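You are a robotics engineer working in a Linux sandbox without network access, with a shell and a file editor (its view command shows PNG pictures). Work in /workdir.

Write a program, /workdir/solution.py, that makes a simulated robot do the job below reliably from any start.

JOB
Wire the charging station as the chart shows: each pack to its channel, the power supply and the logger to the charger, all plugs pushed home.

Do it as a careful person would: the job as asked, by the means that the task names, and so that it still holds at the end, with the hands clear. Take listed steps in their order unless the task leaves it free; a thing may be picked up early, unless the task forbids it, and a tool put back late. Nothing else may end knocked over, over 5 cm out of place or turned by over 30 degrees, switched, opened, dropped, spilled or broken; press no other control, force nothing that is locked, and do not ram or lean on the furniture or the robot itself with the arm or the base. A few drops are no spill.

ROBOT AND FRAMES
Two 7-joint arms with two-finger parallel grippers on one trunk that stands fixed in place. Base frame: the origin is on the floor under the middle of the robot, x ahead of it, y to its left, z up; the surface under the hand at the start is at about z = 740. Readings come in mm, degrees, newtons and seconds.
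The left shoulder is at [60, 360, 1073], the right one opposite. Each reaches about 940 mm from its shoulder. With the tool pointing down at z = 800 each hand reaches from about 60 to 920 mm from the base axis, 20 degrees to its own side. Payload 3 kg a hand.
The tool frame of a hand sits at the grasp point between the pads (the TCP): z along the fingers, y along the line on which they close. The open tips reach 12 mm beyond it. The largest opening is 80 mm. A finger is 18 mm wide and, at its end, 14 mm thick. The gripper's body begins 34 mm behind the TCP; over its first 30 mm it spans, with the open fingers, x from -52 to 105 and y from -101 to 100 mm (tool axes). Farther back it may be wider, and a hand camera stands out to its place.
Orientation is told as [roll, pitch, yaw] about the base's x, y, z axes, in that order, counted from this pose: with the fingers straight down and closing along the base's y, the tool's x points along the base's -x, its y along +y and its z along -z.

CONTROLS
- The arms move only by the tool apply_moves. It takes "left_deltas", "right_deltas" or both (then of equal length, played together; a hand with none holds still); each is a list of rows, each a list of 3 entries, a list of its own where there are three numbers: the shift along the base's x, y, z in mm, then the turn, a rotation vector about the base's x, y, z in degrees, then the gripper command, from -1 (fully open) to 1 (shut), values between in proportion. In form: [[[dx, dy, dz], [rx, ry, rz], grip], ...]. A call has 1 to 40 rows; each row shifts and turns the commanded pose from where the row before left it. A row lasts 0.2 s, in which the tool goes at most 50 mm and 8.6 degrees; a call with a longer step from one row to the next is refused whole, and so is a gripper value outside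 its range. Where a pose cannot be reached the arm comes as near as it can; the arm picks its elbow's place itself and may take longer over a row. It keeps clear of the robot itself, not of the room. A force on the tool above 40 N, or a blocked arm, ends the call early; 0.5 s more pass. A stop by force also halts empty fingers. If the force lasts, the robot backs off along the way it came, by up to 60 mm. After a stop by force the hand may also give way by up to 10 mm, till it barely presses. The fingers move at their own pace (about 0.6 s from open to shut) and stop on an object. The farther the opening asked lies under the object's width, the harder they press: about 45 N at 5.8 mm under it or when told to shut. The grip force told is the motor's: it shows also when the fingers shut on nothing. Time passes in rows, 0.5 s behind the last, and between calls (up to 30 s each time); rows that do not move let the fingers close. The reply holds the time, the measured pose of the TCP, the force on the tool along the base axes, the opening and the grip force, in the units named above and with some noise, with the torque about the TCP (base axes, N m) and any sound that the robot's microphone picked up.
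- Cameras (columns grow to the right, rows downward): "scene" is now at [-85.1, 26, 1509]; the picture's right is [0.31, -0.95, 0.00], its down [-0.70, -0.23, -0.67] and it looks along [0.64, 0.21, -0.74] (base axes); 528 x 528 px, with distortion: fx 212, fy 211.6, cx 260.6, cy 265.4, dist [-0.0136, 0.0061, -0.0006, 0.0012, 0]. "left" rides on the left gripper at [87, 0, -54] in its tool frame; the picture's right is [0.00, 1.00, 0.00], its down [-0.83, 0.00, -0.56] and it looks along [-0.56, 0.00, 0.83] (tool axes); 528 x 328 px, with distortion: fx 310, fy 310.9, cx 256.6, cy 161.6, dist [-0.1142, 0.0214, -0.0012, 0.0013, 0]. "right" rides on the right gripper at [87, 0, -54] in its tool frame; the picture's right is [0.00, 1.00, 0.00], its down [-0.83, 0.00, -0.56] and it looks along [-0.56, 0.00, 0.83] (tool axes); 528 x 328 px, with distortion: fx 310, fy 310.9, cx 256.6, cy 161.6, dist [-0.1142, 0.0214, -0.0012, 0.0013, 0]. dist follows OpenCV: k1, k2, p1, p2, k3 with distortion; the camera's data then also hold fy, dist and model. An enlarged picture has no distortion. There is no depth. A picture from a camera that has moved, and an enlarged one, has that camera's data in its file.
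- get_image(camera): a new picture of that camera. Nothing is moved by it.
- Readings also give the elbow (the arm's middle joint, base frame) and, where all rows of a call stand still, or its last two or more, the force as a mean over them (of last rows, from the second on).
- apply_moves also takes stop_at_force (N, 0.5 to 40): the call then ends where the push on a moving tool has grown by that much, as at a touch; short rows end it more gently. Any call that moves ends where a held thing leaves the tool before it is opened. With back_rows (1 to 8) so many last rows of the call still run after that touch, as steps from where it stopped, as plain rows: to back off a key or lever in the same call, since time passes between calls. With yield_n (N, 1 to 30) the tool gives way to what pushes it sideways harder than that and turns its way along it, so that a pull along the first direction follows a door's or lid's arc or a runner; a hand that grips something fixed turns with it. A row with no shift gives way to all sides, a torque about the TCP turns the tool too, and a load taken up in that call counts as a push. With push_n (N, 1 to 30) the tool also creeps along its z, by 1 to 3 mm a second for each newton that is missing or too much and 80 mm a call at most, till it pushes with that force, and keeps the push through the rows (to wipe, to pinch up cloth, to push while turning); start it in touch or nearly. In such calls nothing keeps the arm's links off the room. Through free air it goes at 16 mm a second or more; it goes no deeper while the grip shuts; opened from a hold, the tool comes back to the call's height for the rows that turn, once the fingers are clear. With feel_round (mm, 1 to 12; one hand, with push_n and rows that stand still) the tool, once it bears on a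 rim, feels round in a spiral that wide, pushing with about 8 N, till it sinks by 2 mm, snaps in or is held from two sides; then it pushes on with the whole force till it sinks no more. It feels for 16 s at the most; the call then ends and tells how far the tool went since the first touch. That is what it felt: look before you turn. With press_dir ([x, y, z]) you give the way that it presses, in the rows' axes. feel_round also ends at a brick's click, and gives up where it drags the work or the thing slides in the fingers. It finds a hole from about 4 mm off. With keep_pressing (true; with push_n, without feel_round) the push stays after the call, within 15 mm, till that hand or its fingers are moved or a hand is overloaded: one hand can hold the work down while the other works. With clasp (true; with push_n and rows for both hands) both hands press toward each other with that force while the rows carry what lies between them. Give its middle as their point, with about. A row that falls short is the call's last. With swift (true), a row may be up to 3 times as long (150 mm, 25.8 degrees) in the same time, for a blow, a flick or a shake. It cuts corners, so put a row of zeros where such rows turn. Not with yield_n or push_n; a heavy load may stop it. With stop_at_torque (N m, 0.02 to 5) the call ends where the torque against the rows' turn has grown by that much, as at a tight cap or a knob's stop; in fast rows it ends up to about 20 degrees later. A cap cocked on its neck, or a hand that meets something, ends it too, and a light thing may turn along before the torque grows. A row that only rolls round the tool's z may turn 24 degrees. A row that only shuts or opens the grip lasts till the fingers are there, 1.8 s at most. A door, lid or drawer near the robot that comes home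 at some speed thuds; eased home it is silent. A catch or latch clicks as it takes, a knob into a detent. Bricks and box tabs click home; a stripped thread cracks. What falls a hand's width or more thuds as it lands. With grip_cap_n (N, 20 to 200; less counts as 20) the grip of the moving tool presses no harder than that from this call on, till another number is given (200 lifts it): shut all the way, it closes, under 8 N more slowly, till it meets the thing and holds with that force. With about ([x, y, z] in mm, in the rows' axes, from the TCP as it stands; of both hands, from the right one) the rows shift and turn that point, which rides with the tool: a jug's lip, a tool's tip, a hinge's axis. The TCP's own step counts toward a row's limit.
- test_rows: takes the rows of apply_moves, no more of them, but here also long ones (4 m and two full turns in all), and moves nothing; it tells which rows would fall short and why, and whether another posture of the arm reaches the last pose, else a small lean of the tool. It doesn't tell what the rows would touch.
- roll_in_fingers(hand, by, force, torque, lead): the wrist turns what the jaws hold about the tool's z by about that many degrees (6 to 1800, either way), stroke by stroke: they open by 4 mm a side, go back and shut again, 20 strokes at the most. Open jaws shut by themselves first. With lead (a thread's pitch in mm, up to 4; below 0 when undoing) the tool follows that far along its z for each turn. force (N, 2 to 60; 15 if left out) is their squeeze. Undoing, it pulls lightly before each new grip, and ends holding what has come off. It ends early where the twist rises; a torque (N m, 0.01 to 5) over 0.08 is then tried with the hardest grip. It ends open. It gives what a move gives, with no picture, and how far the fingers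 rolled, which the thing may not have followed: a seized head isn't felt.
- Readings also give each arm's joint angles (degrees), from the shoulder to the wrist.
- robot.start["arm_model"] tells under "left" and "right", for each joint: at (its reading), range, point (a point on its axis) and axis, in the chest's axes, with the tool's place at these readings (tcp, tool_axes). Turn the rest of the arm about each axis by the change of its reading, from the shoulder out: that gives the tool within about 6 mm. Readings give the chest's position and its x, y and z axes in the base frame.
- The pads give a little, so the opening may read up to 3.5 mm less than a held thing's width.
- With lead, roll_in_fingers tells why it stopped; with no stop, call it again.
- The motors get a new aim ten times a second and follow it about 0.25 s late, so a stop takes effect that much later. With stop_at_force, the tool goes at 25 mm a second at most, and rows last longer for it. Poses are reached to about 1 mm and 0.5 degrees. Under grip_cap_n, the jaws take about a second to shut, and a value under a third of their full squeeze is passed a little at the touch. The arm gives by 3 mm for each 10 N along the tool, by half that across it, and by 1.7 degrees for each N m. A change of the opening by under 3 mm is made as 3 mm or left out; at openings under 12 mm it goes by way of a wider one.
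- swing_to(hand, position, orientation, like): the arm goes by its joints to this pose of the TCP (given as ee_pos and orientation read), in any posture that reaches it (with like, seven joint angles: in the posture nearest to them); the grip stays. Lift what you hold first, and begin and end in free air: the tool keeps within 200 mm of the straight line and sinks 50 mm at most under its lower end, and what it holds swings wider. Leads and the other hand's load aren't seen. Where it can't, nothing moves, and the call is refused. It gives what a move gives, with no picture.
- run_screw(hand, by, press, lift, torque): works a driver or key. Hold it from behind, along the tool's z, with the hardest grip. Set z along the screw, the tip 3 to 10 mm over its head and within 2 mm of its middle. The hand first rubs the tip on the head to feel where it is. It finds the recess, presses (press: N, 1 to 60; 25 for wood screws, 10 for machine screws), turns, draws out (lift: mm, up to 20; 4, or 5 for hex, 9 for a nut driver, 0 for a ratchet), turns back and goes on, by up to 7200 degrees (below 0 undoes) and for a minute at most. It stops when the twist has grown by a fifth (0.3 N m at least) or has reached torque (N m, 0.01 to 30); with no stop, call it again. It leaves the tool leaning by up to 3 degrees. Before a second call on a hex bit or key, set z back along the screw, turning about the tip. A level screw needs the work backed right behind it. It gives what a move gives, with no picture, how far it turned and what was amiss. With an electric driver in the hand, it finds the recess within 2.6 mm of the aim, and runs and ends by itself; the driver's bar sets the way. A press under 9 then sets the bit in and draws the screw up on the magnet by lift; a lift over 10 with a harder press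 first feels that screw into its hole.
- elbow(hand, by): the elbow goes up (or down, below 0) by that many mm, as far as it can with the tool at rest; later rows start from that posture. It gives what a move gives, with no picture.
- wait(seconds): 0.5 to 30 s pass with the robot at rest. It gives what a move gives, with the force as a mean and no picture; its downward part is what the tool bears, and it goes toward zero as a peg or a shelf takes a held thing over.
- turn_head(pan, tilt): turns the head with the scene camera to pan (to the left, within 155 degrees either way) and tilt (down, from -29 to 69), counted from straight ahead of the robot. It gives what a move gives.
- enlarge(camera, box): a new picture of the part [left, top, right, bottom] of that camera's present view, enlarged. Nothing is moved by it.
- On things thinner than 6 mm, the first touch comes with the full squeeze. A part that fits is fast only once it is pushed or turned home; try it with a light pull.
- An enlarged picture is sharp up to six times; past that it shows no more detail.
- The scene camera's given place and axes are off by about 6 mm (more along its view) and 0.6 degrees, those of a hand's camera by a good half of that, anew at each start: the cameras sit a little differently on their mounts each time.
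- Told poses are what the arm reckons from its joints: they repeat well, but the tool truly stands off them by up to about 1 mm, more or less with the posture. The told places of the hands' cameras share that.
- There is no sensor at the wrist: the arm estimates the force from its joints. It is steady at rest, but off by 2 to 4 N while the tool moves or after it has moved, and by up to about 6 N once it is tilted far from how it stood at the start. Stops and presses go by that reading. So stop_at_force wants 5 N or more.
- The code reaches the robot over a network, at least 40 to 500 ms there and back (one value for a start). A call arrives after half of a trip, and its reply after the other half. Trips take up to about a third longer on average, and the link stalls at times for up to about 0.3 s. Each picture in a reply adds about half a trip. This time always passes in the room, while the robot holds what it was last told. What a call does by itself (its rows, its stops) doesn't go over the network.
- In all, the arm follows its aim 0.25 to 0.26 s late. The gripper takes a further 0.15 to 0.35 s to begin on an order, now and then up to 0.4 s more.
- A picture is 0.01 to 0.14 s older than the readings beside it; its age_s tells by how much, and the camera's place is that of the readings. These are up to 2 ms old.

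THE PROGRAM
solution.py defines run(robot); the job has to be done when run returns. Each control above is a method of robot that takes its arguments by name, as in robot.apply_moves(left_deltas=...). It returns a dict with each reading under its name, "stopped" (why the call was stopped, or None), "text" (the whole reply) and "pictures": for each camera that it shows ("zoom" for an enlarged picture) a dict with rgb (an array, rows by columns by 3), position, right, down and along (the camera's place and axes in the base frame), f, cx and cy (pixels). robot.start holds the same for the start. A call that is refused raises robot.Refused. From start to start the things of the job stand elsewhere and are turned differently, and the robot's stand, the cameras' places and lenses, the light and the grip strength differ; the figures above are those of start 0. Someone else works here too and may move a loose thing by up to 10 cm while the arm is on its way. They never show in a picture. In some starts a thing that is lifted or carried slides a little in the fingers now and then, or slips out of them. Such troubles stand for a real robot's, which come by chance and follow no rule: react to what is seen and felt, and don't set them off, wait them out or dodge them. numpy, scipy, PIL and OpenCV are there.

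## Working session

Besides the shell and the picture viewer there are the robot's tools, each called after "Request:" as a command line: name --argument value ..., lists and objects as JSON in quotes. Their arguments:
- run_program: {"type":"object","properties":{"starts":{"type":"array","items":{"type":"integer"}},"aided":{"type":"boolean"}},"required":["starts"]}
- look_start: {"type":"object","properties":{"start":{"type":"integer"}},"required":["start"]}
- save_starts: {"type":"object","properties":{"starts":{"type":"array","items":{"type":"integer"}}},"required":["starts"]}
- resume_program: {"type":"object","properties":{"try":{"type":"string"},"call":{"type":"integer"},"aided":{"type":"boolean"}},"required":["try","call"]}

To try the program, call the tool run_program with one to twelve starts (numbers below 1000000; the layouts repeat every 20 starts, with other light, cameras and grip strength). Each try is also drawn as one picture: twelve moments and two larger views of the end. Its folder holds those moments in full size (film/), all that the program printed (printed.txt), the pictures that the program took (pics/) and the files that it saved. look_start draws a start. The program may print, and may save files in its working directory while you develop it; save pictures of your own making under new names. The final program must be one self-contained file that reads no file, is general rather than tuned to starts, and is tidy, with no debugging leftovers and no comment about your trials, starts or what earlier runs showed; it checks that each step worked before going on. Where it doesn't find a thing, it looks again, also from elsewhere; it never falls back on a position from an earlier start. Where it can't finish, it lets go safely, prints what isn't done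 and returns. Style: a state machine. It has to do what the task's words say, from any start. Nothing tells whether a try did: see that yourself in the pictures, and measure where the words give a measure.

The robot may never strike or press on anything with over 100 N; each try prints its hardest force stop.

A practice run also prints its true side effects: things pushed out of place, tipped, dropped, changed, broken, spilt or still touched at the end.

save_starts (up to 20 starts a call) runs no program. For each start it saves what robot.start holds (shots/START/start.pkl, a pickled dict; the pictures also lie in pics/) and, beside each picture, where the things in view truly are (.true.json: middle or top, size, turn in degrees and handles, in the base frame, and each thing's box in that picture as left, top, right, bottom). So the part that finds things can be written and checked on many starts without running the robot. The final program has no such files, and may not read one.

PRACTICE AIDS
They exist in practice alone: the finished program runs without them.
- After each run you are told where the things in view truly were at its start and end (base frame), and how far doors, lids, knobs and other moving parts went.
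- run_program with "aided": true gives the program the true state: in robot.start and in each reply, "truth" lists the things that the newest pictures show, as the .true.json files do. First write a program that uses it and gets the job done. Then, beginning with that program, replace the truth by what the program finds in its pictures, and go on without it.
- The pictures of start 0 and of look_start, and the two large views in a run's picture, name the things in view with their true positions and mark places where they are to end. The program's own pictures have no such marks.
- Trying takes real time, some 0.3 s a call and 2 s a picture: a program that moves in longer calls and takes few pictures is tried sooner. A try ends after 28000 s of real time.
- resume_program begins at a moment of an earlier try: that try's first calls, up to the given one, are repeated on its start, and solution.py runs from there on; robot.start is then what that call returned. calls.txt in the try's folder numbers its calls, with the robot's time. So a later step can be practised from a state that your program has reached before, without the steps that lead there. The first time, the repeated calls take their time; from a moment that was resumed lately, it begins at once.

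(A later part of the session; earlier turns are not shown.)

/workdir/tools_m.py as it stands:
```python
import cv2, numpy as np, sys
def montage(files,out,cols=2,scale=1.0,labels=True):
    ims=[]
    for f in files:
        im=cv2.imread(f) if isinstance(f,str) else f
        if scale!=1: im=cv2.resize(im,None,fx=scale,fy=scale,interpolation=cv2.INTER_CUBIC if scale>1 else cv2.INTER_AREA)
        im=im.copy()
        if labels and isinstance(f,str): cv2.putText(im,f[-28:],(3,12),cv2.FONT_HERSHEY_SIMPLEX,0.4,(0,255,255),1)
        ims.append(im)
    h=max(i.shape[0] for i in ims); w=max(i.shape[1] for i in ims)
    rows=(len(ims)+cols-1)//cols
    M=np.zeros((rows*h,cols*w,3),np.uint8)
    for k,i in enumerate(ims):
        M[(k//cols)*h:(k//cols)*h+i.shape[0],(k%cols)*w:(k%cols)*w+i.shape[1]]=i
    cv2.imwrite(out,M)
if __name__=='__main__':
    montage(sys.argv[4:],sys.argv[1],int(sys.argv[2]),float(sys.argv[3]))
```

```bash
cd /workdir && cat src/f_robot.py src/g_job.py | head -c 29000
```

```text
# --------------------------------------------------------------------------
# The robot
# --------------------------------------------------------------------------
class Setback(Exception):
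    """A step did not work out."""


class Link:
    """The robot, with its latest readings and the sounds that it has heard."""

    def __init__(self, robot):
        self.robot, self.readings, self.sounds = robot, robot.start, []

    def call(self, control, **arguments):
        try:
            reply = getattr(self.robot, control)(**arguments)
        except self.robot.Refused as refusal:
            raise Setback(f'{control} was refused: {refusal}')
        if 'left_ee_pos' in reply:
            self.readings = reply
        self.sounds += [line for line in reply['text'].splitlines() if line.startswith('heard')]
        return reply

    def heard(self, sound):
        """How often this sound was heard since it was last asked for."""
        count = sum(line.count(sound) for line in self.sounds)
        self.sounds = [line.replace(sound, '') for line in self.sounds]
        return count

    def picture(self, camera, box=None):
        reply = self.call('enlarge', camera=camera, box=box) if box else self.call('get_image', camera=camera)
        return View(reply['pictures']['zoom' if box else camera])


class Arm:
    """One arm with its hand and camera. Poses are those of the hand in the station's frame."""

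    def __init__(self, link, side):
        self.link, self.side = link, side
        self.frame = level_pose([0, 0, 0, 0])       # the station as this arm reckons it
        self.mount = None                           # correction of its camera's place
        self.opening = 80.0

    def reading(self, name):
        return self.link.readings[f'{self.side}_{name}']

    @property
    def told_pose(self):
        return Pose(self.reading('ee_pos'), turn(*self.reading('orientation')[::-1]))

    @property
    def pose(self):
        return self.frame.inverse() @ self.told_pose

    def reach(self, pose):
        """How far this pose lies within the arm's outer and inner limits."""
        told = self.frame @ pose
        wrist = told([0, 0, 207]) - SHOULDER[self.side]
        along = wrist @ told.axes
        return min(719.4 - np.hypot(along[2], norm(along[:2]) - 88), norm(wrist[:2]) - 300)

    def rows(self, poses, step):
        rows, now, grip = [], self.told_pose, float(np.clip(1 - self.opening / 40, -1, 1))
        for pose in poses:
            goal = self.frame @ pose
            shift = goal.pos - now.pos
            spin = Rotation.from_matrix(goal.axes @ now.axes.T).as_rotvec(degrees=True)
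            count = int(max(norm(shift) / step, norm(spin) / 7.5)) + 1
            rows += [[(shift / count).tolist(), (spin / count).tolist(), grip]] * count
            now = goal
        return rows + [[[0, 0, 0], [0, 0, 0], grip]]

    def play(self, rows, **options):
        """Run rows; returns whether they were stopped."""
        for first in range(0, len(rows), 40):
            if self.link.call('apply_moves', **{f'{self.side}_deltas': rows[first:first + 40]}, **options)['stopped']:
                return True
        return False

    def move(self, *poses, step=45.0, **options):
        """Go through the poses and make sure that the last one is reached."""
        self.play(self.rows(poses, step), **options)
        miss = poses[-1].inverse() @ self.pose
        if norm(miss.pos) > 4 or Rotation.from_matrix(miss.axes).magnitude() > 0.06:
            raise Setback(f'the {self.side} hand did not get there')

    def feel(self, *poses, force, step=5.0):
        """Go through the poses until the hand touches something; returns whether it did."""
        return self.play(self.rows(poses, step), stop_at_force=force)

    def grip(self, opening):
        """Open or shut the fingers; returns the width that they come to."""
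        self.opening = opening
        self.play(self.rows([], 1) * 2)
        return self.reading('width')

    def look(self, box=None):
        return self.link.picture(self.side, box).seen_from(self.frame, self.mount)

    def above(self, z):
        pose = self.pose
        return pose.shifted([0, 0, max(z - pose.pos[2], 0)])

    def parking(self):
        return self.frame.inverse() @ Pose(PARKING[self.side], np.eye(3))

    @property
    def parked(self):
        return norm(self.told_pose.pos - PARKING[self.side]) < 15

    def park(self):
        """Leave the table, slowly while among the cords, and get out of the head camera's sight."""
        if self.pose.pos[2] < SOCKET_Z:
            self.play(self.rows([self.above(SOCKET_Z + 20)], 10))
        if not self.parked:
            self.play(self.rows([self.above(HOVER_Z + 15), self.parking()], 45))
        if not self.parked:
            self.move(self.parking())


# --------------------------------------------------------------------------
# The job
# --------------------------------------------------------------------------
class State(enum.Enum):
    FIND_STATION = enum.auto()
    READ_CHART = enum.auto()
    SURVEY = enum.auto()
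    CHOOSE = enum.auto()
    CALIBRATE = enum.auto()
    APPROACH = enum.auto()
    TAKE = enum.auto()
    GAUGE = enum.auto()
    INSERT = enum.auto()
    RELEASE = enum.auto()
    LAY_DOWN = enum.auto()
    PINCH = enum.auto()
    PULL = enum.auto()
    PRESS = enum.auto()
    UNPLUG = enum.auto()
    RECOVER = enum.auto()
    FINISH = enum.auto()
    DONE = enum.auto()


class Job:
    """The state machine: each state has a method of its name that returns the next state."""
    MOST_STEPS = 900
    HEAD_POSES = ((20, 45), (-15, 45), (55, 45), (20, 25), (-50, 45), (20, 62))

    def __init__(self, robot):
        self.link = Link(robot)
        self.arms = [Arm(self.link, side) for side in PARKING]
        self.frame = self.mount = self.scene = self.pack_colours = self.table = self.grasp = None
        self.partner = {}       # for each socket, the one that it is to be joined to
        self.plugs = [Plug(kind) for kind in sorted(SOCKET_KIND, reverse=True)]
        for first, second in zip(self.plugs[::2], self.plugs[1::2]):
            join(first, second)
        self.head_poses = iter(self.HEAD_POSES)
        self.pops = 0           # plugs heard to come out and not yet found
        self.fruitless_looks = 0
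        self.setbacks_in_a_row = 0

    def run(self):
        state = State.FIND_STATION
        for step in itertools.count():
            if state is State.DONE:
                return
            if step > self.MOST_STEPS and state is State.CHOOSE or self.setbacks_in_a_row > 2 * MOST_TRIES:
                state = State.FINISH
            try:
                state = getattr(self, state.name.lower())()
            except Setback as setback:
                print(f'{state.name}: {setback}')
                self.setbacks_in_a_row += 1
                state = State.RECOVER

    # ---- getting to know the place ----

    def find_station(self):
        for arm in self.arms:
            arm.park()
        self.scene = self.link.picture('scene')
        frame, scores = search_station(self.scene, grid(range(400, 1050, 14), range(-600, 700, 14), range(-12, 13, 4)), [(3, 3, 0.8)])
        if scores.max(1).min() > 0.25:
            self.frame, self.mount = frame, None
            views = self.scene_tiles()
            for view in views:
                frame, _ = search_station(view, np.r_[frame.pos[:2], frame.yaw] + grid(*[range(-30, 31, 3)] * 2, [0]), [])
            self.frame, self.mount, sightings = fit_station(views, frame, (6, 0.6))
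            scores = sum(pack_scores(view, np.array([[*self.frame.pos[:2], self.frame.yaw]]))[0] for view in views)
            self.pack_colours = [list(PACK_HUES)[n] for n in scores.argmax(1)]
            if len({k for _, k, _ in sightings}) >= 8 and len(set(self.pack_colours)) == len(PACKS):
                for arm in self.arms:
                    arm.frame = self.frame
                return State.READ_CHART
        return self.look_elsewhere('the station')

    def read_chart(self):
        scene = self.scene.seen_from(self.frame, self.mount)
        for radius in (270, 340, 220):
            view = self.link.picture('scene', scene.box_round(np.mean(CHART_CORNERS, 0), radius))
            colours = read_chart(view.seen_from(self.frame, self.mount))
            if colours:
                packs = [PACKS[self.pack_colours.index(colour)] for colour in colours]
                for device, port in [*zip(packs, CHANNELS), (SUPPLY, DC_IN), (LOGGER, LOG)]:
                    self.partner.update({device: port, port: device})
                print('The chart gives channels 1 to 4 to:', ', '.join(colours))
                return State.SURVEY
        return self.look_elsewhere('the chart')

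    def look_elsewhere(self, missing):
        pan, tilt = next(self.head_poses, (None, None))
        if pan is None:
            print(f'Could not make out {missing}.')
            return State.FINISH
        self.link.call('turn_head', pan=pan, tilt=tilt)
        return State.FIND_STATION

    def scene_tiles(self):
        scene = self.scene.seen_from(self.frame, self.mount)
        return [self.link.picture('scene', scene.box_round(np.array([-150.0, y, 0]), 255)) for y in (200, -200)]

    def calibrate(self):
        """Find where the hand's camera sits, from its own finger pads, and where the sockets are for this arm."""
        arm = self.grasp.arm
        outward = 1 if arm.side == 'left' else -1
        pads = []
        for n, y in enumerate((230, 230, 140, 140, 310, 310)):
            arm.opening = (80, 30)[n % 2]
            arm.move(Pose([-200, outward * y, 75], turn()))
            opening = arm.grip(arm.opening)
            view = self.link.picture(arm.side, [84, 216, 444, 328])
            corners = [find_pad(view.seen_from(arm.told_pose), side, opening) for side in (-1, 1)]
            pads += [(view, arm.told_pose, *corner) for corner in corners if corner]
            if len(pads) >= 4:
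                break
        else:
            raise Setback('the finger pads were not found')
        arm.opening = 80
        views, frame = [], arm.frame
        for x, y, z in ((-70, 195, 100), (-42, 250, 82), (-42, 90, 82), (-42, -70, 82), (-42, -230, 82)):
            pose = Pose([x, outward * y, z], turn(0, -TILT))
            if arm.reach(pose) < 5:
                break
            arm.move(pose)
            views.append(self.link.picture(arm.side))
            if len(views) == 1:
                around = np.r_[frame.pos[:2], frame.yaw] + grid(range(-45, 46, 3), range(-45, 46, 3), [0])
                arm.frame, _ = search_station(views[0], around, [(0.75, 0.75, 0)])
        frame, mount, sightings = fit_station(views, arm.frame, (3, 0.35), pads)
        if len(sightings) < 2 * len(views) + 1 or norm(frame.pos - self.frame.pos) > 50:
            arm.frame = self.frame
            raise Setback('the sockets were not found')
        arm.frame, arm.mount = frame, mount
        return State.APPROACH

    # ---- deciding ----

    def survey(self):
        """Look the table over: with the head's camera, or from a hand if that showed nothing to do."""
        for arm in self.arms:
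            arm.park()
        viewpoint = self.fruitless_looks % 4
        if viewpoint < 2:
            views = [view.seen_from(self.frame, self.mount) for view in self.scene_tiles()]
        else:
            arm = self.arms[viewpoint - 2]
            arm.move(Pose([-220, 130 if arm.side == 'left' else -130, 300], turn(0, 10)))
            views = [arm.look()]
            arm.park()
        self.table = TableMap(views, (-380, 20), (-480, 450), 1.0)
        for kind in PLUG_SIZE:
            match_plugs(self.table, [plug for plug in self.plugs if plug.kind == kind])
        sort_layers(self.table, self.plugs)
        raise_cords(self.table, self.plugs)
        pops = self.link.heard('pop')
        self.pops += pops
        for plug in self.plugs:
            plug.firm = plug.socket is not None and (not self.pops or plug.firm and not pops)
        return State.CHOOSE

    def choose(self):
        """Pick the next plug: one that may have come out, a misplaced one, a loose one, or one to press once more."""
        seated = [plug for plug in self.plugs if plug.socket is not None]
        doubtful = [plug for plug in seated if not plug.firm and len(plug.tries) < 3]
        wrong = misplaced(self.plugs, self.partner)
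        unpressed = [plug for plug in seated if not plug.pressed and len(plug.tries) < 3]
        if doubtful:
            self.grasp = self.seated_grasp(max(doubtful, key=lambda plug: plug.doubt), Way.PRESS)
        elif wrong:
            self.grasp = self.seated_grasp(min(wrong, key=lambda plug: len(plug.tries) - (plug.socket in CHANNELS)), Way.UNPLUG)
        elif len(seated) < len(self.plugs):
            self.pops *= not all(plug.firm for plug in seated)
            self.grasp = plan_next(self.table, self.plugs, self.partner, self.arms)
        elif unpressed:
            self.grasp = self.seated_grasp(max(unpressed, key=lambda plug: plug.socket), Way.PRESS)
        else:
            return State.FINISH
        if self.grasp is None:
            self.fruitless_looks += 1
            return State.SURVEY if self.fruitless_looks < 5 else State.FINISH
        self.fruitless_looks = 0
        self.grasp.plug.tries.append(self.grasp)
        for arm in self.arms:
            if arm is not self.grasp.arm:
                arm.park()
        return State.APPROACH if self.grasp.arm.mount else State.CALIBRATE

    def seated_grasp(self, plug, way):
        pose = plug.pose @ Pose([-11, 0, 9], turn(0, -TILT))
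        grasp = Grasp(plug, way, 0, pose, PLUG_SIZE[plug.kind][3] + 8)
        grasp.arm = max(self.arms, key=lambda arm: min(arm.reach(pose), 40) + (not arm.parked))
        return grasp

    # ---- taking a plug ----

    def approach(self):
        """Hover over the plug and see, from two sides, how it lies now."""
        grasp, arm, plug = self.grasp, self.grasp.arm, self.grasp.plug
        arm.opening = grasp.opening
        hovers = [grasp.pose.shifted([0, 0, HOVER_Z - grasp.pose.pos[2]])]
        if plug.socket is not None:
            arm.move(arm.above(HOVER_Z), *hovers)
            return State.PRESS if grasp.way is Way.PRESS else State.UNPLUG
        if grasp.way is not Way.PULL:
            asides = [Pose(hovers[0].pos + [0, 0, 10], turn(grasp.pose.yaw + angle, -8)) for angle in (-42, 42)]
            hovers.insert(0, max(asides, key=lambda pose: min(arm.reach(pose), 20) - 0.1 * abs(pose.yaw)))
        x, y, _ = grasp.pose.pos
        maps = []
        for hover in hovers:
            arm.move(arm.above(HOVER_Z), hover)
            maps.append(TableMap([arm.look()], (x - 65, x + 65), (y - 65, y + 65), 0.4))
        if grasp.way is Way.PULL:
            shift = maps[0].centre_on_cord(plug.kind, grasp.pose.shifted(-grasp.across * grasp.pose.axes[:, 1]))
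            if shift is None:
                raise Setback(f'the cord of the {plug.kind} plug is not where it was')
            grasp.pose = grasp.pose.shifted(shift)
            return State.PINCH
        pose = locate_plug(maps, plug.kind, plug.pose, self.table.camera.pos - plug.pose.pos)
        if pose is None:
            raise Setback(f'the {plug.kind} plug is not where it was')
        grasp.follow(pose)
        return State.TAKE

    def part_cords(self, low):
        """Come down beside the grasp with shut fingers, and push the raised cords out of the way."""
        grasp, arm = self.grasp, self.grasp.arm
        entry = low.shifted(grasp.entry)
        arm.grip(0)
        if arm.feel(entry.shifted([0, 0, HOVER_Z - 10 - low.pos[2]]), entry, entry, low, force=8):
            raise Setback('the fingers did not get down between the cords')
        arm.grip(grasp.opening)

    def shut_on(self, width):
        """Shut the fingers, and make sure that they are down and hold one thing of about this width."""
        grasp, arm, plug = self.grasp, self.grasp.arm, self.grasp.plug
        for other in self.plugs:
            other.pressed = False
        plug.handled = plug.mate.handled = True
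        if arm.pose.pos[2] > grasp.pose.pos[2] + 5:
            raise Setback(f'something is in the way of the {plug.kind} plug')
        if not 1 < arm.grip(0) < width + 1.2:
            raise Setback(f'the fingers did not get a clean hold of the {plug.kind} lead')

    def take(self):
        grasp, arm, plug = self.grasp, self.grasp.arm, self.grasp.plug
        if grasp.entry is not None:
            level = plug.pose(plug_corners(plug.kind))[:, 2].max() + SWEEP_GAP
            self.part_cords(grasp.pose.shifted([0, 0, level + tip_drop(grasp.pose.pitch) - grasp.pose.pos[2]]))
        over = grasp.pose.shifted([0, 0, min(arm.pose.pos[2] - grasp.pose.pos[2], 45)])
        if arm.feel(over, grasp.pose, force=8):
            arm.play(arm.rows([arm.pose.shifted([0, 0, 0.8])], 1))
        grasp.hold = grasp.hold.shifted((grasp.pose.pos - arm.pose.pos)[2] * grasp.pose.axes[2])
        self.shut_on(PLUG_SIZE[plug.kind][3])
        if grasp.slide is not None:
            self.draw(arm.pose.shifted(grasp.slide + [0, 0, 4]))
        return State.GAUGE if grasp.way is Way.PLUG_IN and self.holds_squarely() else State.LAY_DOWN

    def draw(self, end):
        """Draw what the hand holds along the table, gently; ease off where a cord of a seated plug comes taut."""
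        arm = self.grasp.arm
        arm.play(arm.rows([arm.pose.shifted([0, 0, 3])], 2))
        start = arm.above(end.pos[2])
        if arm.feel(start, end, force=6, step=1.6):
            back = start.pos - arm.pose.pos
            arm.play(arm.rows([arm.pose.shifted(back * 18 / max(norm(back), 18))], 5))

    def holds_squarely(self):
        return -2.6 < self.grasp.arm.reading('width') - PLUG_SIZE[self.grasp.plug.kind][3] < 0.6

    def carry(self, pose):
        """Lift the plug, clear of the station, and bring the hand to a pose."""
        arm = self.grasp.arm
        lifted = arm.above(CARRY_Z)
        arm.move(arm.above(CARRY_Z - 20), lifted.shifted([min(-55 - lifted.pos[0], 0), 0, 0]), pose, step=22)
        if arm.reading('width') < 1:
            raise Setback(f'the {self.grasp.plug.kind} plug slipped out')

    # ---- plugging it in ----

    def gauge(self):
        """See how the plug sits in the fingers. Black and white show best against the bare table."""
        grasp, arm, plug = self.grasp, self.grasp.arm, self.grasp.plug
        if plug.kind == 'yellow':
            self.carry(Pose([-55, SOCKET_Y[plug.goal], CARRY_Z], turn(0, -grasp.hold.pitch)))
        else:
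            self.carry(Pose([-140, np.clip(SOCKET_Y[plug.goal], -290, 290), CARRY_Z], turn()))
        view = self.link.picture(arm.side, [185, 208, 335, 328]).seen_from(arm.told_pose, arm.mount)
        grasp.hold, outline = gauge_plug(view, plug.kind, grasp.hold)
        finger_gap = PLUG_SIZE[plug.kind][1] - grasp.hold.inverse()([9, 0, -FINGER_TIP])[0]
        fit = (outline > LEAST_OUTLINE[plug.kind] and self.holds_squarely() and finger_gap > 1
               and 4 < grasp.hold.pitch < 35 and arm.reach(self.seat_pose()) > 0)
        return State.INSERT if fit else State.LAY_DOWN

    def seat_pose(self):
        """The hand's pose when the plug that it holds is home."""
        hold, plug = self.grasp.hold, self.grasp.plug
        tilt = np.clip(hold.pitch, 10, 30)
        seat = seated_pose(plug.goal)
        nose = [PLUG_SIZE[plug.kind][2] - 2, 0, 0]
        return Pose(seat(nose) - turn(0, -tilt) @ hold(nose), turn(0, -tilt))

    def insert(self):
        arm, plug = self.grasp.arm, self.grasp.plug
        seat = self.seat_pose()
        _, shoulder, tip, _ = PLUG_SIZE[plug.kind]
        before = seat.shifted([shoulder - tip - 5, 0, 0])
        arm.move(before.shifted([-20, 0, 16]), before.shifted([-8, 0, 0]), before, step=14)
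        if arm.reading('width') < 1:
            raise Setback(f'the {plug.kind} plug slipped out')
        if self.push_home(seat):
            return State.RELEASE
        arm.move(arm.pose.shifted([-18, 0, 0]), step=4)
        self.grasp.misses += 1
        return State.GAUGE if self.grasp.misses < 2 else State.LAY_DOWN

    def push_home(self, seat):
        """Push straight; if the plug bears on the rim, feel for the hole. True once it has snapped in."""
        arm = self.grasp.arm
        self.link.heard('snap')
        arm.feel(seat.shifted([-6, 0, 0]), seat.shifted([12, 0, 0]), force=24, step=1.3)
        if self.link.heard('snap'):
            return True
        if arm.pose.pos[0] < seat.pos[0] - 4.5:
            arm.play(arm.rows([], 1) * 10, push_n=28, press_dir=arm.frame.axes[:, 0].tolist(), feel_round=4)
            if self.link.heard('snap'):
                return True
        if arm.pose.pos[0] > seat.pos[0] - 6:
            arm.feel(arm.pose.shifted([16, 0, 0]), force=34, step=1.0)
        return self.link.heard('snap')

    def release(self):
        arm, plug = self.grasp.arm, self.grasp.plug
        arm.grip(PLUG_SIZE[plug.kind][3] + 8)
        plug.socket, plug.pose, plug.tries = plug.goal, seated_pose(plug.goal), []
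        only_pressed, plug.firm, plug.pressed = plug.firm, True, True
        self.setbacks_in_a_row = 0
        arm.move(arm.pose.shifted([-2, 0, 25]), arm.above(HOVER_Z).shifted([-4, 0, 0]))
        return State.CHOOSE if only_pressed and not all(other.pressed for other in self.plugs) else State.SURVEY

    def press(self):
        """Push a plug home once more. One that may have come out has to snap in to be trusted."""
        grasp, arm, plug = self.grasp, self.grasp.arm, self.grasp.plug
        arm.feel(grasp.pose, force=8)
        arm.grip(0)
        if self.holds_squarely():
            self.link.heard('snap')
            arm.feel(arm.pose.shifted([16, 0, 0]), force=20, step=1.5)
            if plug.firm or self.link.heard('snap'):
                self.pops = max(self.pops - (not plug.firm), 0)
                return State.RELEASE
            self.pops += self.link.heard('pop')
            seat = arm.pose
            arm.move(seat.shifted([-8, 0, 0]), step=2)
            was_home = self.link.heard('pop')
            if was_home and self.push_home(seat):
                return State.RELEASE
            self.pops += was_home
        elif arm.reading('width') > 6:
            raise Setback(f'the fingers did not get a clean hold of a {plug.kind} plug')
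        self.pops = max(self.pops - 1, 0)
        plug.socket, plug.firm, plug.handled = None, False, True
        if not self.holds_squarely():
            raise Setback(f'a {plug.kind} plug has come out')
        return State.GAUGE

    def unplug(self):
        grasp, arm, plug = self.grasp, self.grasp.arm, self.grasp.plug
        arm.feel(grasp.pose, force=8)
        self.shut_on(PLUG_SIZE[plug.kind][3])
        self.pops += self.link.heard('pop')
        arm.move(arm.pose.shifted([-22, 0, 0]), step=2)
        self.link.heard('pop')
        plug.socket, plug.firm = None, False
        return State.LAY_DOWN

    # ---- making a plug easier to take ----

    def lay_down(self):
        """Lay the plug down in the open. One that is held on its side is then tipped over."""
        grasp, arm, plug = self.grasp, self.grasp.arm, self.grasp.plug
        if grasp.end is None:
            plug.pose = arm.pose @ grasp.hold
            _, spot = find_spot(Obstacles(self.table, self.plugs, plug), plug, arm, self.arms)
            grasp.end = Pose(spot, np.eye(3)) @ grasp.hold.inverse()
        end = Pose(grasp.end.pos, turn(grasp.end.yaw, np.clip(grasp.end.pitch, -24, 10)))
        end = end.shifted([0, 0, max(tip_drop(end.pitch) - end.pos[2], 0) + 1.5])
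        self.carry(end.shifted([0, 0, CARRY_Z - end.pos[2]]))
        arm.feel(end, force=8)
        plug.pose = arm.pose @ grasp.hold
        width = arm.reading('width')
        arm.grip(width + 10)
        if plug.kind != 'black' and abs(width - PLUG_HEIGHT) < 1.6:
            arm.move(arm.above(tip_drop(end.pitch) + PLUG_HEIGHT + 2))
            arm.grip(48)
            arm.feel(arm.pose.shifted(34 * end.axes[:, 1]), force=8)
        return State.SURVEY

    def pinch(self):
        """Take the cord behind a plug."""
        grasp, arm = self.grasp, self.grasp.arm
        low = grasp.pose.shifted([0, 0, 5])
        if grasp.entry is None:
            arm.feel(low.shifted([0, 0, 40]), low, force=8)
        else:
            self.part_cords(low)
        arm.feel(grasp.pose.shifted([0, 0, -5]), force=6, step=1)
        self.shut_on(4 * CORD_RADIUS)
        return State.PULL

    def pull(self):
        grasp, arm, plug = self.grasp, self.grasp.arm, self.grasp.plug
        self.draw(grasp.end.shifted([0, 0, 8]))
        plug.pose = plug.pose.shifted((arm.pose.pos - grasp.pose.pos) * [1, 1, 0])
        arm.grip(13)
        return State.SURVEY

    # ---- trouble, and the end ----

    def let_go(self):
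        """Set down whatever a hand holds, open it and bring both hands clear."""
        for arm in self.arms:
            if arm.opening == 0 and arm.reading('width') > 1 and arm.pose.pos[2] > 25:
                back = arm.pose.shifted([min(-60 - arm.pose.pos[0], 0), 0, 0])
                arm.feel(back, force=15)
                arm.feel(arm.pose.shifted([0, 0, 19 - arm.pose.pos[2]]), force=8)
            if arm.opening == 0:
                arm.grip(max(arm.reading('width') + 10, 24))
            arm.park()

    def recover(self):
        self.let_go()
        return State.SURVEY if self.partner else State.FIND_STATION

    def finish(self):
        try:
            self.let_go()
        except Setback as setback:
            print(f'The hands could not be parked: {setback}')
        home = {plug.socket for plug in set(self.plugs) - set(misplaced(self.plugs, self.partner)) if plug.firm}
        empty = [SOCKET_NAMES[k] for k in range(len(SOCKET_Y)) if k not in home]
        print('Not done: the right plug is not home in ' + ', '.join(empty) if empty else 'All twelve plugs are home.')
        return State.DONE


def run(robot):
    Job(robot).run()
```

```bash
cd /workdir && cat t12.py t14.py dev.py footer.py show.py
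```

```text
# re-plan at saved moments: t12.py 013_44:180 ...
from dev import *
import sys,os,types
from tools_m import montage
S=types.ModuleType('S'); exec(compile(open('solution.py').read(),'/workdir/solution.py','exec'),S.__dict__)
S.Arm.park=lambda s:None; os.chdir('tmp/o'); fs=[]
for k,a in enumerate(sys.argv[1:]):
    tag,n=a.split(':'); job=S.Job(S._Proxy(types.SimpleNamespace(start={},Refused=Exception))); S._JOB[0]=job
    restore(S,tag,int(n),job); job.link.robot.n=k; t=time.time()
    for kind in S.PLUG_SIZE: S.match_plugs(job.table,[p for p in job.plugs if p.kind==kind])
    S.sort_layers(job.table,job.plugs); S.raise_cords(job.table,job.plugs); t1=time.time()
    for arm in job.arms: arm.mount=arm.mount or S.small_pose(np.zeros(6))
    S.Arm.parked=True
    job.choose(); S.print(a,'time %.1f %.1f'%(t1-t,time.time()-t1)); fs.append('d%03d_survey.jpg'%k)
montage(fs[:8],'../m.png',2,0.9,False)
print(''.join(l for l in open('log.txt') if not l.startswith(('CHOOSE','    0a')) or '=' in l))
from dev import *
import sys
S=load()
for a in sys.argv[1:]:
    tag,n,i,goal=a.split(':'); job=restore(S,tag,int(n))
    for kind in S.PLUG_SIZE: S.match_plugs(job.table,[p for p in job.plugs if p.kind==kind])
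    S.sort_layers(job.table,job.plugs); S.raise_cords(job.table,job.plugs)
    p=job.plugs[int(i)]; p.goal=int(goal); O=S.Obstacles(job.table,job.plugs,p); print(a,p.pose.pos,p.pose.yaw,{job.plugs.index(k):round(float(v),2) for k,v in p.under.items()})
    for name,gs in(('in',S.body_grasps(O,p,S.Way.PLUG_IN)),('shift',S.body_grasps(O,p,S.Way.SHIFT)),('pull',S.cord_grasps(O,p))):
        for g in sorted(gs,key=lambda g:g.cost)[:2]: print('  ',name,len(gs),'%.1f'%g.cost,g.pose.pos,'%.0f %.0f'%(g.pose.yaw,g.pose.pitch),g.opening,g.entry,[int(a.reach(g.pose)) for a in job.arms])
    near=O.cords[(S.norm(O.cords[:,:2]-p.pose.pos[:2])<30)&(O.own>30)]; print(np.round(p.pose.inverse()(near)[::2]).astype(int).tolist())
import glob,pickle,numpy as np,cv2,time
np.set_printoptions(precision=2,suppress=True,linewidth=170)
def load():
    import types,sys
    m=types.ModuleType('S'); src=''.join(open(f).read() for f in sorted(glob.glob('/workdir/src/*.py')))
    open('/workdir/tmp/S.py','w').write(src); exec(compile(src,'/workdir/tmp/S.py','exec'),m.__dict__); sys.modules['S']=m; return m
def coll(s):
    d=glob.glob(f'/workdir/runs/00[78]_start{s}')[0]
    return {e[0]:e[1] for e in pickle.load(open(d+'/log.pkl','rb'))}
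def pic(r): return list(r['pictures'].values())[0]
def save(name,im): cv2.imwrite('/workdir/tmp/'+name,np.clip(im,0,255).astype(np.uint8)[:,:,::-1])
import json
def picfile(f):
    p=json.load(open(f[:-4]+'.json')); p['rgb']=cv2.imread(f)[:,:,::-1].copy(); return p

def run_dir(tag): return glob.glob('/workdir/runs/'+tag.replace('_','_start'))[0]
def pic_files(d):
    """call number -> picture file"""
    calls=[int(l.split()[0]) for l in open(d+'/calls.txt') if l.split()[-1] in('get_image','enlarge')]
    fs=[f for f in sorted(glob.glob(d+'/pics/*.png'),key=lambda f:int(f.split('/')[-1].split('_')[0])) if '/000_' not in f]
    assert len(calls)==len(fs),(len(calls),len(fs))
    return dict(zip(calls,fs))
def restore(S,tag,n,job=None):
    """Job with the table and plugs as at CHOOSE after call n (re-matched from the saved state)."""
    import types
    d=run_dir(tag); st=pickle.load(open(d+'/states.pkl','rb'))[n]; P=pic_files(d)
    job=job or S.Job(types.SimpleNamespace(start={},Refused=Exception))
    job.frame,job.mount=S.Pose(*st['frame']),S.Pose(*st['mount'])
    for a,(f,m) in zip(job.arms,st['arms']): a.frame=S.Pose(*f); a.mount=m and S.Pose(*m)
    cs=sorted(c for c in P if c<=n); cs=[c for c in cs if 'zoom' in P[c] and c-1 in P and 'zoom' in P[c-1]]
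    c=cs[-1]
    job.table=S.TableMap([S.View(picfile(P[k])).seen_from(job.frame,job.mount) for k in(c-1,c)],(-380,20),(-480,450),1.0)
    if 'mate' not in st['plugs'][0]: st['plugs']=st['plugs'][:8]+st['plugs'][10:]+st['plugs'][8:10]
    for p,q in zip(job.plugs,st['plugs']):
        p.pose=q['pose'] and S.Pose(*q['pose']); p.socket=q['socket']; p.goal=q['goal']; p.seen=q['seen']; p.firm=p.socket is not None
    if 'mate' in st['plugs'][0]:
        for p,q in zip(job.plugs,st['plugs']): p.mate=job.plugs[q['mate']]
    job.partner={a:b for p in[(2,4),(1,5),(10,6),(9,7),(0,3),(11,8)] for a,b in(p,p[::-1])}
    return job


# ======================= development harness =======================
import pickle, time as _time
np.set_printoptions(precision=1, suppress=True, linewidth=200)
_LOG = []
import builtins as _b
_F = []
def print(*a, **k):
    if not _F: _F.append(open('log.txt', 'w'))
    _b.print(*a, file=_F[0], flush=True)
    if a and str(a[0]).startswith(('Not done', 'All twelve', 'Could not', 'SUMMARY')): _b.print(*a)
_N = [0]
class _Proxy:
    def __init__(s, robot): s._r = robot; s.start = robot.start; s.Refused = robot.Refused; s.n = 0; s.truth = []
    def __getattr__(s, name):
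        def call(**kw):
            s.n += 1
            if s.n > 900: raise RuntimeError('call limit')
            try: r = getattr(s._r, name)(**kw)
            except s._r.Refused as e:
                print('   REFUSED', e); raise
            if 'pictures' in r and r['pictures']: s.truth = r.get('truth', [])
            if name == 'apply_moves':
                h = 'left' if 'left_deltas' in kw else 'right'; arm = _JOB[0].arms[h == 'right']; p = arm.frame.inverse() @ Pose(r[h + '_ee_pos'], turn(*r[h + '_orientation'][::-1]))
                extra = [x for x in r['text'].split('\n') if not x.startswith(('t:', 'left_', 'right_', 'chest', 'head')) and 'joints allow' not in x]
                print(f'   c{s.n} t{r["t"]} {h[0]} n{len(kw[h + "_deltas"])}', p.pos, 'y%.0f p%.1f' % (p.yaw, p.pitch), 'w', r[h + '_width'], 'F', r[h + '_wrist_force'], {k: v for k, v in kw.items() if 'deltas' not in k and k != 'press_dir'} or '', (r['stopped'] or '')[:90], extra or '')
            return r
        return call
_JOB = [None]
_STATES = {}
def _pp(p): return p and (p.pos, p.axes)
def _save(name, im, q=88):
    cv2.imwrite(name + '.jpg', np.ascontiguousarray(np.clip(im, 0, 255).astype(np.uint8)[:, :, ::-1]), [cv2.IMWRITE_JPEG_QUALITY, q])
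def _im(x, gain=1): return np.ascontiguousarray(np.clip(x * gain, 0, 255).astype(np.uint8))
def _poly(im, uv, c, closed=False): cv2.polylines(im, [np.round(uv).astype(np.int32)], closed, c, 1)
def _hull(im, uv, c): cv2.polylines(im, [cv2.convexHull(np.round(uv).astype(np.int32))], True, c, 1)
def _name(p): n = _JOB[0].plugs.index(p); return f'{n // 2}{"ab"[n % 2]}'
def _tag(): return 'd%03d' % _JOB[0].link.robot.n
def _wrap_state(name):
    f = getattr(Job, name)
    def g(self):
        t = _time.process_time()
        print(f'{name.upper()} @c{self.link.robot.n}')
        try: return f(self)
        finally:
            if name == 'choose': _draw_choice(self)
            if name == 'calibrate': a = self.grasp.arm; print('   frame', a.frame.pos, a.frame.yaw, 'mount', a.mount and a.mount.pos)
            if _time.process_time() - t > 6: print('   cpu %.1f' % (_time.process_time() - t))
    setattr(Job, name, g)
def _draw_choice(job):
    if job.table is None: return
    T = job.table; im = _im(T.rgb); g = job.grasp
    if g and g.way is Way.PRESS and g.plug.firm: return print(f'    -> - {g.plug.kind} SECURE goal {g.plug.goal} {g.arm.side} cost 0')
    _STATES[job.link.robot.n] = dict(plugs=[dict(kind=p.kind, pose=_pp(p.pose), seen=p.seen, socket=p.socket, goal=p.goal, whole=p.whole, handled=p.handled, mate=job.plugs.index(p.mate)) for p in job.plugs], frame=_pp(job.frame), mount=_pp(job.mount), arms=[(_pp(a.frame), _pp(a.mount)) for a in job.arms], cam=T.camera.pos)
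    cols = [(0, 0, 255), (0, 200, 255), (255, 0, 255), (0, 160, 0), (120, 60, 255), (0, 255, 0)]
    for n, lead in enumerate((a, b) for a, b in itertools.combinations(job.plugs, 2) if a.mate is b):
        for m, p in enumerate(lead):
            if p.seen:
                _hull(im, T.project(p.pose(plug_corners(p.kind))), cols[n])
                u = T.project(p.pose([30, 0, 0]) if p.socket is None else p.pose([-30, 12, -25])); cv2.putText(im, _name(p) + ('C' if bool(p.beneath) else ''), (int(u[0]) - 8, int(u[1])), 0, 0.4, cols[n], 1)
            if p.cord is not None and (m == 0 or not p.whole): _poly(im, T.project(p.cord), cols[n])
    g = job.grasp
    print('   ', ' '.join(f'{n // 2}{"ab"[n % 2]}:' + (f'S{p.socket}' + '?' * (not p.firm) if p.socket is not None else '(%.0f,%.0f,%.0f)' % (*p.pose.pos[:2], p.pose.yaw) if p.seen else 'UNSEEN') + '!' * (not p.whole) + 'C' * bool(p.beneath) + ('' if job.plugs[n ^ 1] is p.mate else '=' + _name(p.mate)) for n, p in enumerate(job.plugs)))
    if g and (g.way is Way.UNPLUG or not all(p.firm for p in job.plugs)):
        n = job.plugs.index(g.plug)
        print(f'    -> {n // 2}{"ab"[n % 2]} {g.plug.kind} {g.way.name} goal {g.plug.goal} {g.arm.side} cost %.1f' % g.cost, g.pose.pos, 'yaw %.0f tilt %.0f open %.0f' % (g.pose.yaw, -g.pose.pitch, g.opening), g.end.pos if g.end else '', 'SLIDE' * (g.slide is not None), 'ENTRY %s' % g.entry if g.entry is not None else '')
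        for s in (-1, 1): _hull(im, T.project(g.pose(grid((-9, 9), (s * g.opening / 2, s * (g.opening / 2 + 14)), [-12]))), (255, 255, 255))
        if g.entry is not None: _hull(im, T.project(g.pose.shifted(g.entry)(grid((-9, 9), (-14, 14), [-12]))), (255, 255, 0))
        if g.end: _poly(im, T.project([g.pose.pos * [1, 1, 0], g.end.pos * [1, 1, 0]]), (255, 255, 255))
    cv2.putText(im, _tag() + (' ' + g.way.name if g else ''), (5, 390), 0, 0.6, (255, 255, 0), 1)
    _save(_tag() + '_survey', im)
for _s in State:
    if _s is not State.DONE: _wrap_state(_s.name.lower())
_gauge = gauge_plug
def gauge_plug(view, kind, expected):
    p, q = _gauge(view, kind, expected)
    job = _JOB[0]; im = _im(view.rgb.astype(np.float32), 1.4)
    for c, w, m, a in plug_parts(kind, 0.5)[:2]: _hull(im, view.project(p(m)), (0, 255, 255))
    w = job.grasp.arm.told_pose @ p
    T = [t for t in job.link.robot.truth if 'plug' in t['name'] and norm(np.array(t['centre']) - w.pos) < 15]
    print('    gauge', kind, 'exp', expected.pos, '%.1f' % expected.pitch, 'got', p.pos, '%.1f' % p.pitch, 'q %.1f' % q, *(('err', w.pos - T[0]['centre'], 'pitch %.1f' % w.pitch, T[0].get('tilt')) if T else ()))
    _save(_tag() + '_gauge', im); return p, q
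_loc = locate_plug
def locate_plug(maps, kind, old, sight):
    p = _loc(maps, kind, old, sight); ims = []
    for m in maps:
        im = _im(m.rgb, 1.3); ims.append(im)
        _hull(im, m.project((p or old)(plug_corners(kind))), (0, 255, 255) if p else (255, 0, 255))
    _save(_tag() + '_near', np.hstack(ims))
    if p: print('    near', kind, p.pos, '%.0f' % p.yaw, 'shift', (p.pos - old.pos)[:2], '%.0f' % wrap(p.yaw - old.yaw), 'q 1', 'RAISED pitch %.0f z %.0f' % (p.pitch, p.pos[2]) if p.pos[2] != 6 else '')
    return p
_fs = fit_station
def fit_station(views, frame, spread, pads=(), **kw):
    r = _fs(views, frame, spread, pads, **kw)
    print('    fit_station from', frame.pos, 'to', r[0].pos, '%.2f' % r[0].yaw, 'mount', r[1].pos, Rotation.from_matrix(r[1].axes).as_rotvec(degrees=True) * 10, 'pads', len(pads), 'sightings', [k for _, k, _ in r[2]])
    return r
def run(robot):
    _JOB[0] = job = Job(_Proxy(robot))
    try:
        _EXTRA(job) if '_EXTRA' in globals() else job.run()
    finally:
        pickle.dump(_STATES, open('states.pkl', 'wb'))

_push = Job.push_home
def _push_home(self, seat):
    r = _push(self, seat); p = self.grasp.arm.pose
    print('    push', self.grasp.plug.kind, self.grasp.plug.goal, self.grasp.arm.side, 'OK' if r else 'FAILED', 'dev', p.pos - seat.pos)
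    return r
Job.push_home = _push_home
_rank = rank_plugs
def rank_plugs(leads, pairs):
    r = _rank(leads, pairs); P = _JOB[0].plugs
    print('    rank', ' '.join(f'{P.index(p) // 2}{"ab"[P.index(p) % 2]}>{g[p]}:%.1f' % t for t, p, g in r[:6]))
    return r
import sys,re,glob,os,cv2,numpy as np
from tools_m import montage
def brief(d):
    out=[];cur='';swapped=False
    for l in open(d+'/log.txt'):
        l=l.rstrip()
        m=re.match(r'CHOOSE @c(\d+)',l)
        if m:
            if cur: out.append(cur)
            cur='c'+m[1]; continue
        if l.startswith('    -> '):
            t=l.split(); cur+=' %s %s %s>%s %s %s'%(t[1],t[2][0],t[3],t[5],t[6][0],t[8])+(' SLIDE' if 'SLIDE' in l else '')+(' ENTRY' if 'ENTRY' in l else '')
        elif l.startswith('    push'): cur+=' |'+('ok' if ' OK' in l else 'MISS'+l[l.index('['):])
        elif 'RAISED' in l: cur+=' ('+l[l.index('pitch'):]+')'
        elif l.startswith('LAY_DOWN @') : cur+=' |laydown'
        elif re.match(r'[A-Z_]+: ',l): cur+=' |'+l
        elif l.startswith('   c') and 'pop' in l: cur+=' |POP@'+l.split()[0]
        elif l.startswith('   c') and 'thud' in l: cur+=' |THUD@'+l.split()[0]
        elif l.startswith('   c') and 'feel_round' in l: cur+=' |feel'
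        elif l.startswith('    0a:') and '=' in l and not swapped: swapped=True; cur+=' (REPAIRED)'
        elif 'UNSEEN' in l: cur+=' (unseen %s)'%','.join(re.findall(r'(\d[ab]):UNSEEN',l))
        elif l.startswith(('Not done','All twelve','Could')): cur+=' |'+l
    out.append(cur); return out
if __name__=='__main__':
    d=glob.glob('runs/'+sys.argv[1].replace('_','_start'))[0]
    if len(sys.argv)==2: print('\n'.join(l for l in brief(d) if 'SECURE' not in l or '|' in l))
    else:
        fs=[f'{d}/d{int(n):03d}_survey.jpg' if n.isdigit() else f'{d}/{n}' for n in sys.argv[2:]]
        montage(fs,'tmp/m.png',2,0.9 if len(fs)>2 else 1.0,False)
```

```bash
cd /workdir && python3 show.py 013_41 | head -30; python3 t14.py 013_41:161:10:0 013_41:161:11:3 013_44:253:10:0 013_44:253:11:3
```

```text
c8 1b y PLUG_IN>10 r 0.0 |feel |ok
c34 5a w PLUG_IN>11 r 4.7 |ok
c47 1a y PULL>6 l 8.4
c75 5b w SHIFT>8 l 12.9 |laydown
c85 1a y SHIFT>6 l 13.3 |laydown
c95 5b w PLUG_IN>8 l 0.0 |feel |ok
c109 1a y PLUG_IN>6 l 0.0 |ok
c122 2a y PLUG_IN>1 l 0.0 |ok
c135 2b y PLUG_IN>5 l 1.1 |ok
c148 4a b PLUG_IN>0 l 1.3 |ok
c161 0b y PLUG_IN>4 l 0.0 |ok
c174 0a y PLUG_IN>2 l 0.0 |ok
c187 3b y PULL>7 r 9.1
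c199 3b y PLUG_IN>7 l 2.2 SLIDE |ok
c213 3a y PULL>9 r 11.6 ENTRY |PINCH: the fingers did not get a clean hold of the yellow lead
c224 3a y PULL>9 r 15.4 ENTRY |APPROACH: the cord of the yellow plug is not where it was
c229 4b b PULL>3 l 17.5 ENTRY |APPROACH: the cord of the black plug is not where it was
c234 4b b PULL>3 l 21.3 ENTRY |PINCH: the fingers did not get a clean hold of the black lead
c245 (unseen 4b) 3a y PULL>9 r 19.0 ENTRY |PINCH: the fingers did not get a clean hold of the yellow lead
c256 (unseen 4b) 3a y PLUG_IN>9 r 6.4 |feel |ok
c270 4b b PULL>3 l 24.6 ENTRY |PINCH: the fingers did not get a clean hold of the black lead
c281 4b b PULL>3 l 20.8 ENTRY |PINCH: the fingers did not get a clean hold of the black lead
c292 4b b PULL>3 l 27.3 ENTRY |PINCH: the fingers did not get a clean hold of the black lead
c303 4b b PULL>3 l 30.2 ENTRY |PINCH: the fingers did not get a clean hold of the black lead
c314 4b b PULL>3 l 36.9 ENTRY |APPROACH: the cord of the black plug is not where it was
c319 4b b PULL>3 l 39.9 ENTRY |APPROACH: the cord of the black plug is not where it was
c324 4b b PULL>3 l 38.9
c335 4b b PULL>3 l 38.4 ENTRY |PINCH: the fingers did not get a clean hold of the black lead
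c346 4b b PULL>3 l 43.4 ENTRY |PINCH: the fingers did not get a clean hold of the black lead
c357 4b b PLUG_IN>3 l 1.5 |ok
013_41:161:10:0 [ -8. 295.  32.] 0.0 {4: 1.0, 5: 1.0}
   in 36 2.6 [-19.   295.    16.28] 0 -21 24 None [124, -259]
   in 36 3.0 [-19.   292.5   16.28] 0 -21 29 None [125, -257]
   shift 6 2.5 [-19.   295.    15.62] 0 -24 24 None [130, -254]
   shift 6 3.1 [-19.   295.    15.62] 0 -24 18 None [130, -254]
   pull 36 14.8 [-121.88  123.12   12.4 ] -9 0 13 None [173, -104]
   pull 36 14.8 [-122.36  120.16   12.4 ] -9 0 12 None [174, -102]
[]
013_41:161:11:3 [-73.19  46.24   6.  ] -71.0 {4: 1.0, 5: 1.0}
   shift 6 12.4 [-76.77  56.65  15.62] -41 -24 36 [-18.37 -21.13   0.  ] [174, -86]
   shift 6 12.9 [-76.77  56.65  15.62] -41 -24 30 [-18.37 -21.13   0.  ] [174, -86]
   pull 87 19.3 [-89.09 101.21  14.01] -63 -12 16 [-23.2  -11.74   0.  ] [159, -125]
   pull 87 19.4 [-91.36 117.77  14.01] -70 -12 13 [-20.7   -7.46   0.  ] [158, -140]
[[-29, 4, 18], [-22, 3, 19], [-14, 2, 21], [-6, 2, 22], [1, 3, 23], [8, 4, 24], [15, 6, 25], [22, 10, 25], [25, 11, 25], [19, 8, 25], [12, 5, 24], [5, 3, 23], [-3, 2, 22], [-10, 2, 21], [-18, 3, 20], [-25, 4, 19]]
013_44:253:10:0 [ -8. 100.  32.] 0.0 {2: 1.0, 3: 1.0, 4: 1.0, 5: 1.0}
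[]
013_44:253:11:3 [-48.43  50.98   6.  ] -31.0 {2: 1.0, 3: 1.0, 4: 1.0, 5: 1.0}
   pull 223 18.0 [-78.54  69.24  12.4 ] -25 0 17 [-34.52 -16.86   0.  ] [208, 9]
   pull 223 18.7 [-79.82  66.52  12.4 ] -25 0 16 [-33.67 -15.05   0.  ] [209, 12]
[[16, -24, 26], [9, -26, 25], [1, -25, 25], [-6, -24, 24], [-13, -22, 23], [-20, -20, 22], [-23, -19, 21], [-16, -21, 22], [-9, -23, 23], [-2, -25, 24], [5, -26, 25], [12, -25, 25], [8, 13, 26], [1, 11, 26], [-6, 8, 26], [-13, 6, 25], [-20, 5, 25], [-27, 4, 24], [-24, 5, 24], [-17, 5, 25], [-10, 7, 25], [-3, 10, 26], [4, 12, 26]]
```

```bash
cd /workdir && python3 show.py 013_41 161 229 270 357 >/dev/null; cp tmp/m.png tmp/m1.png; python3 t12.py 013_41:161 013_41:229 013_44:253 013_40:89
```

```text
    rank 5b>3:30.7 3b>7:33.1 0b>4:33.3 3a>9:41.1 0a>2:41.3
    -> 0b yellow PLUG_IN goal 4 left cost 0.0 [-152.8  264.3   14.9] yaw -14 tilt 15 open 29   
013_41:161 time 1.6 1.0
    rank 3a>9:23.0 5b>3:23.0
    -> 3a yellow PLUG_IN goal 9 right cost 9.5 [ -61.1 -285.3   14.9] yaw -27 tilt 15 open 26  SLIDE ENTRY [ 8.2 16.   0. ]
013_41:229 time 1.5 1.3
    rank 5b>0:13.7
    -> 5b black PULL goal 0 left cost 18.7 [-78.5  69.2  12.4] yaw -25 tilt -0 open 17 [-112.3   -3.3   12.4]  ENTRY [-34.5 -16.9   0. ]
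013_44:253 time 1.5 0.7
    rank 3a>7:43.1 1b>4:45.5 2b>6:48.2 4b>11:50.0 4a>8:50.9 1a>2:52.7
    -> 3a yellow PULL goal 7 left cost 10.8 [-177.6 -114.8   12.4] yaw 28 tilt -0 open 13 [-268.5  -62.3   12.4]  
013_40:89 time 1.6 1.0
```

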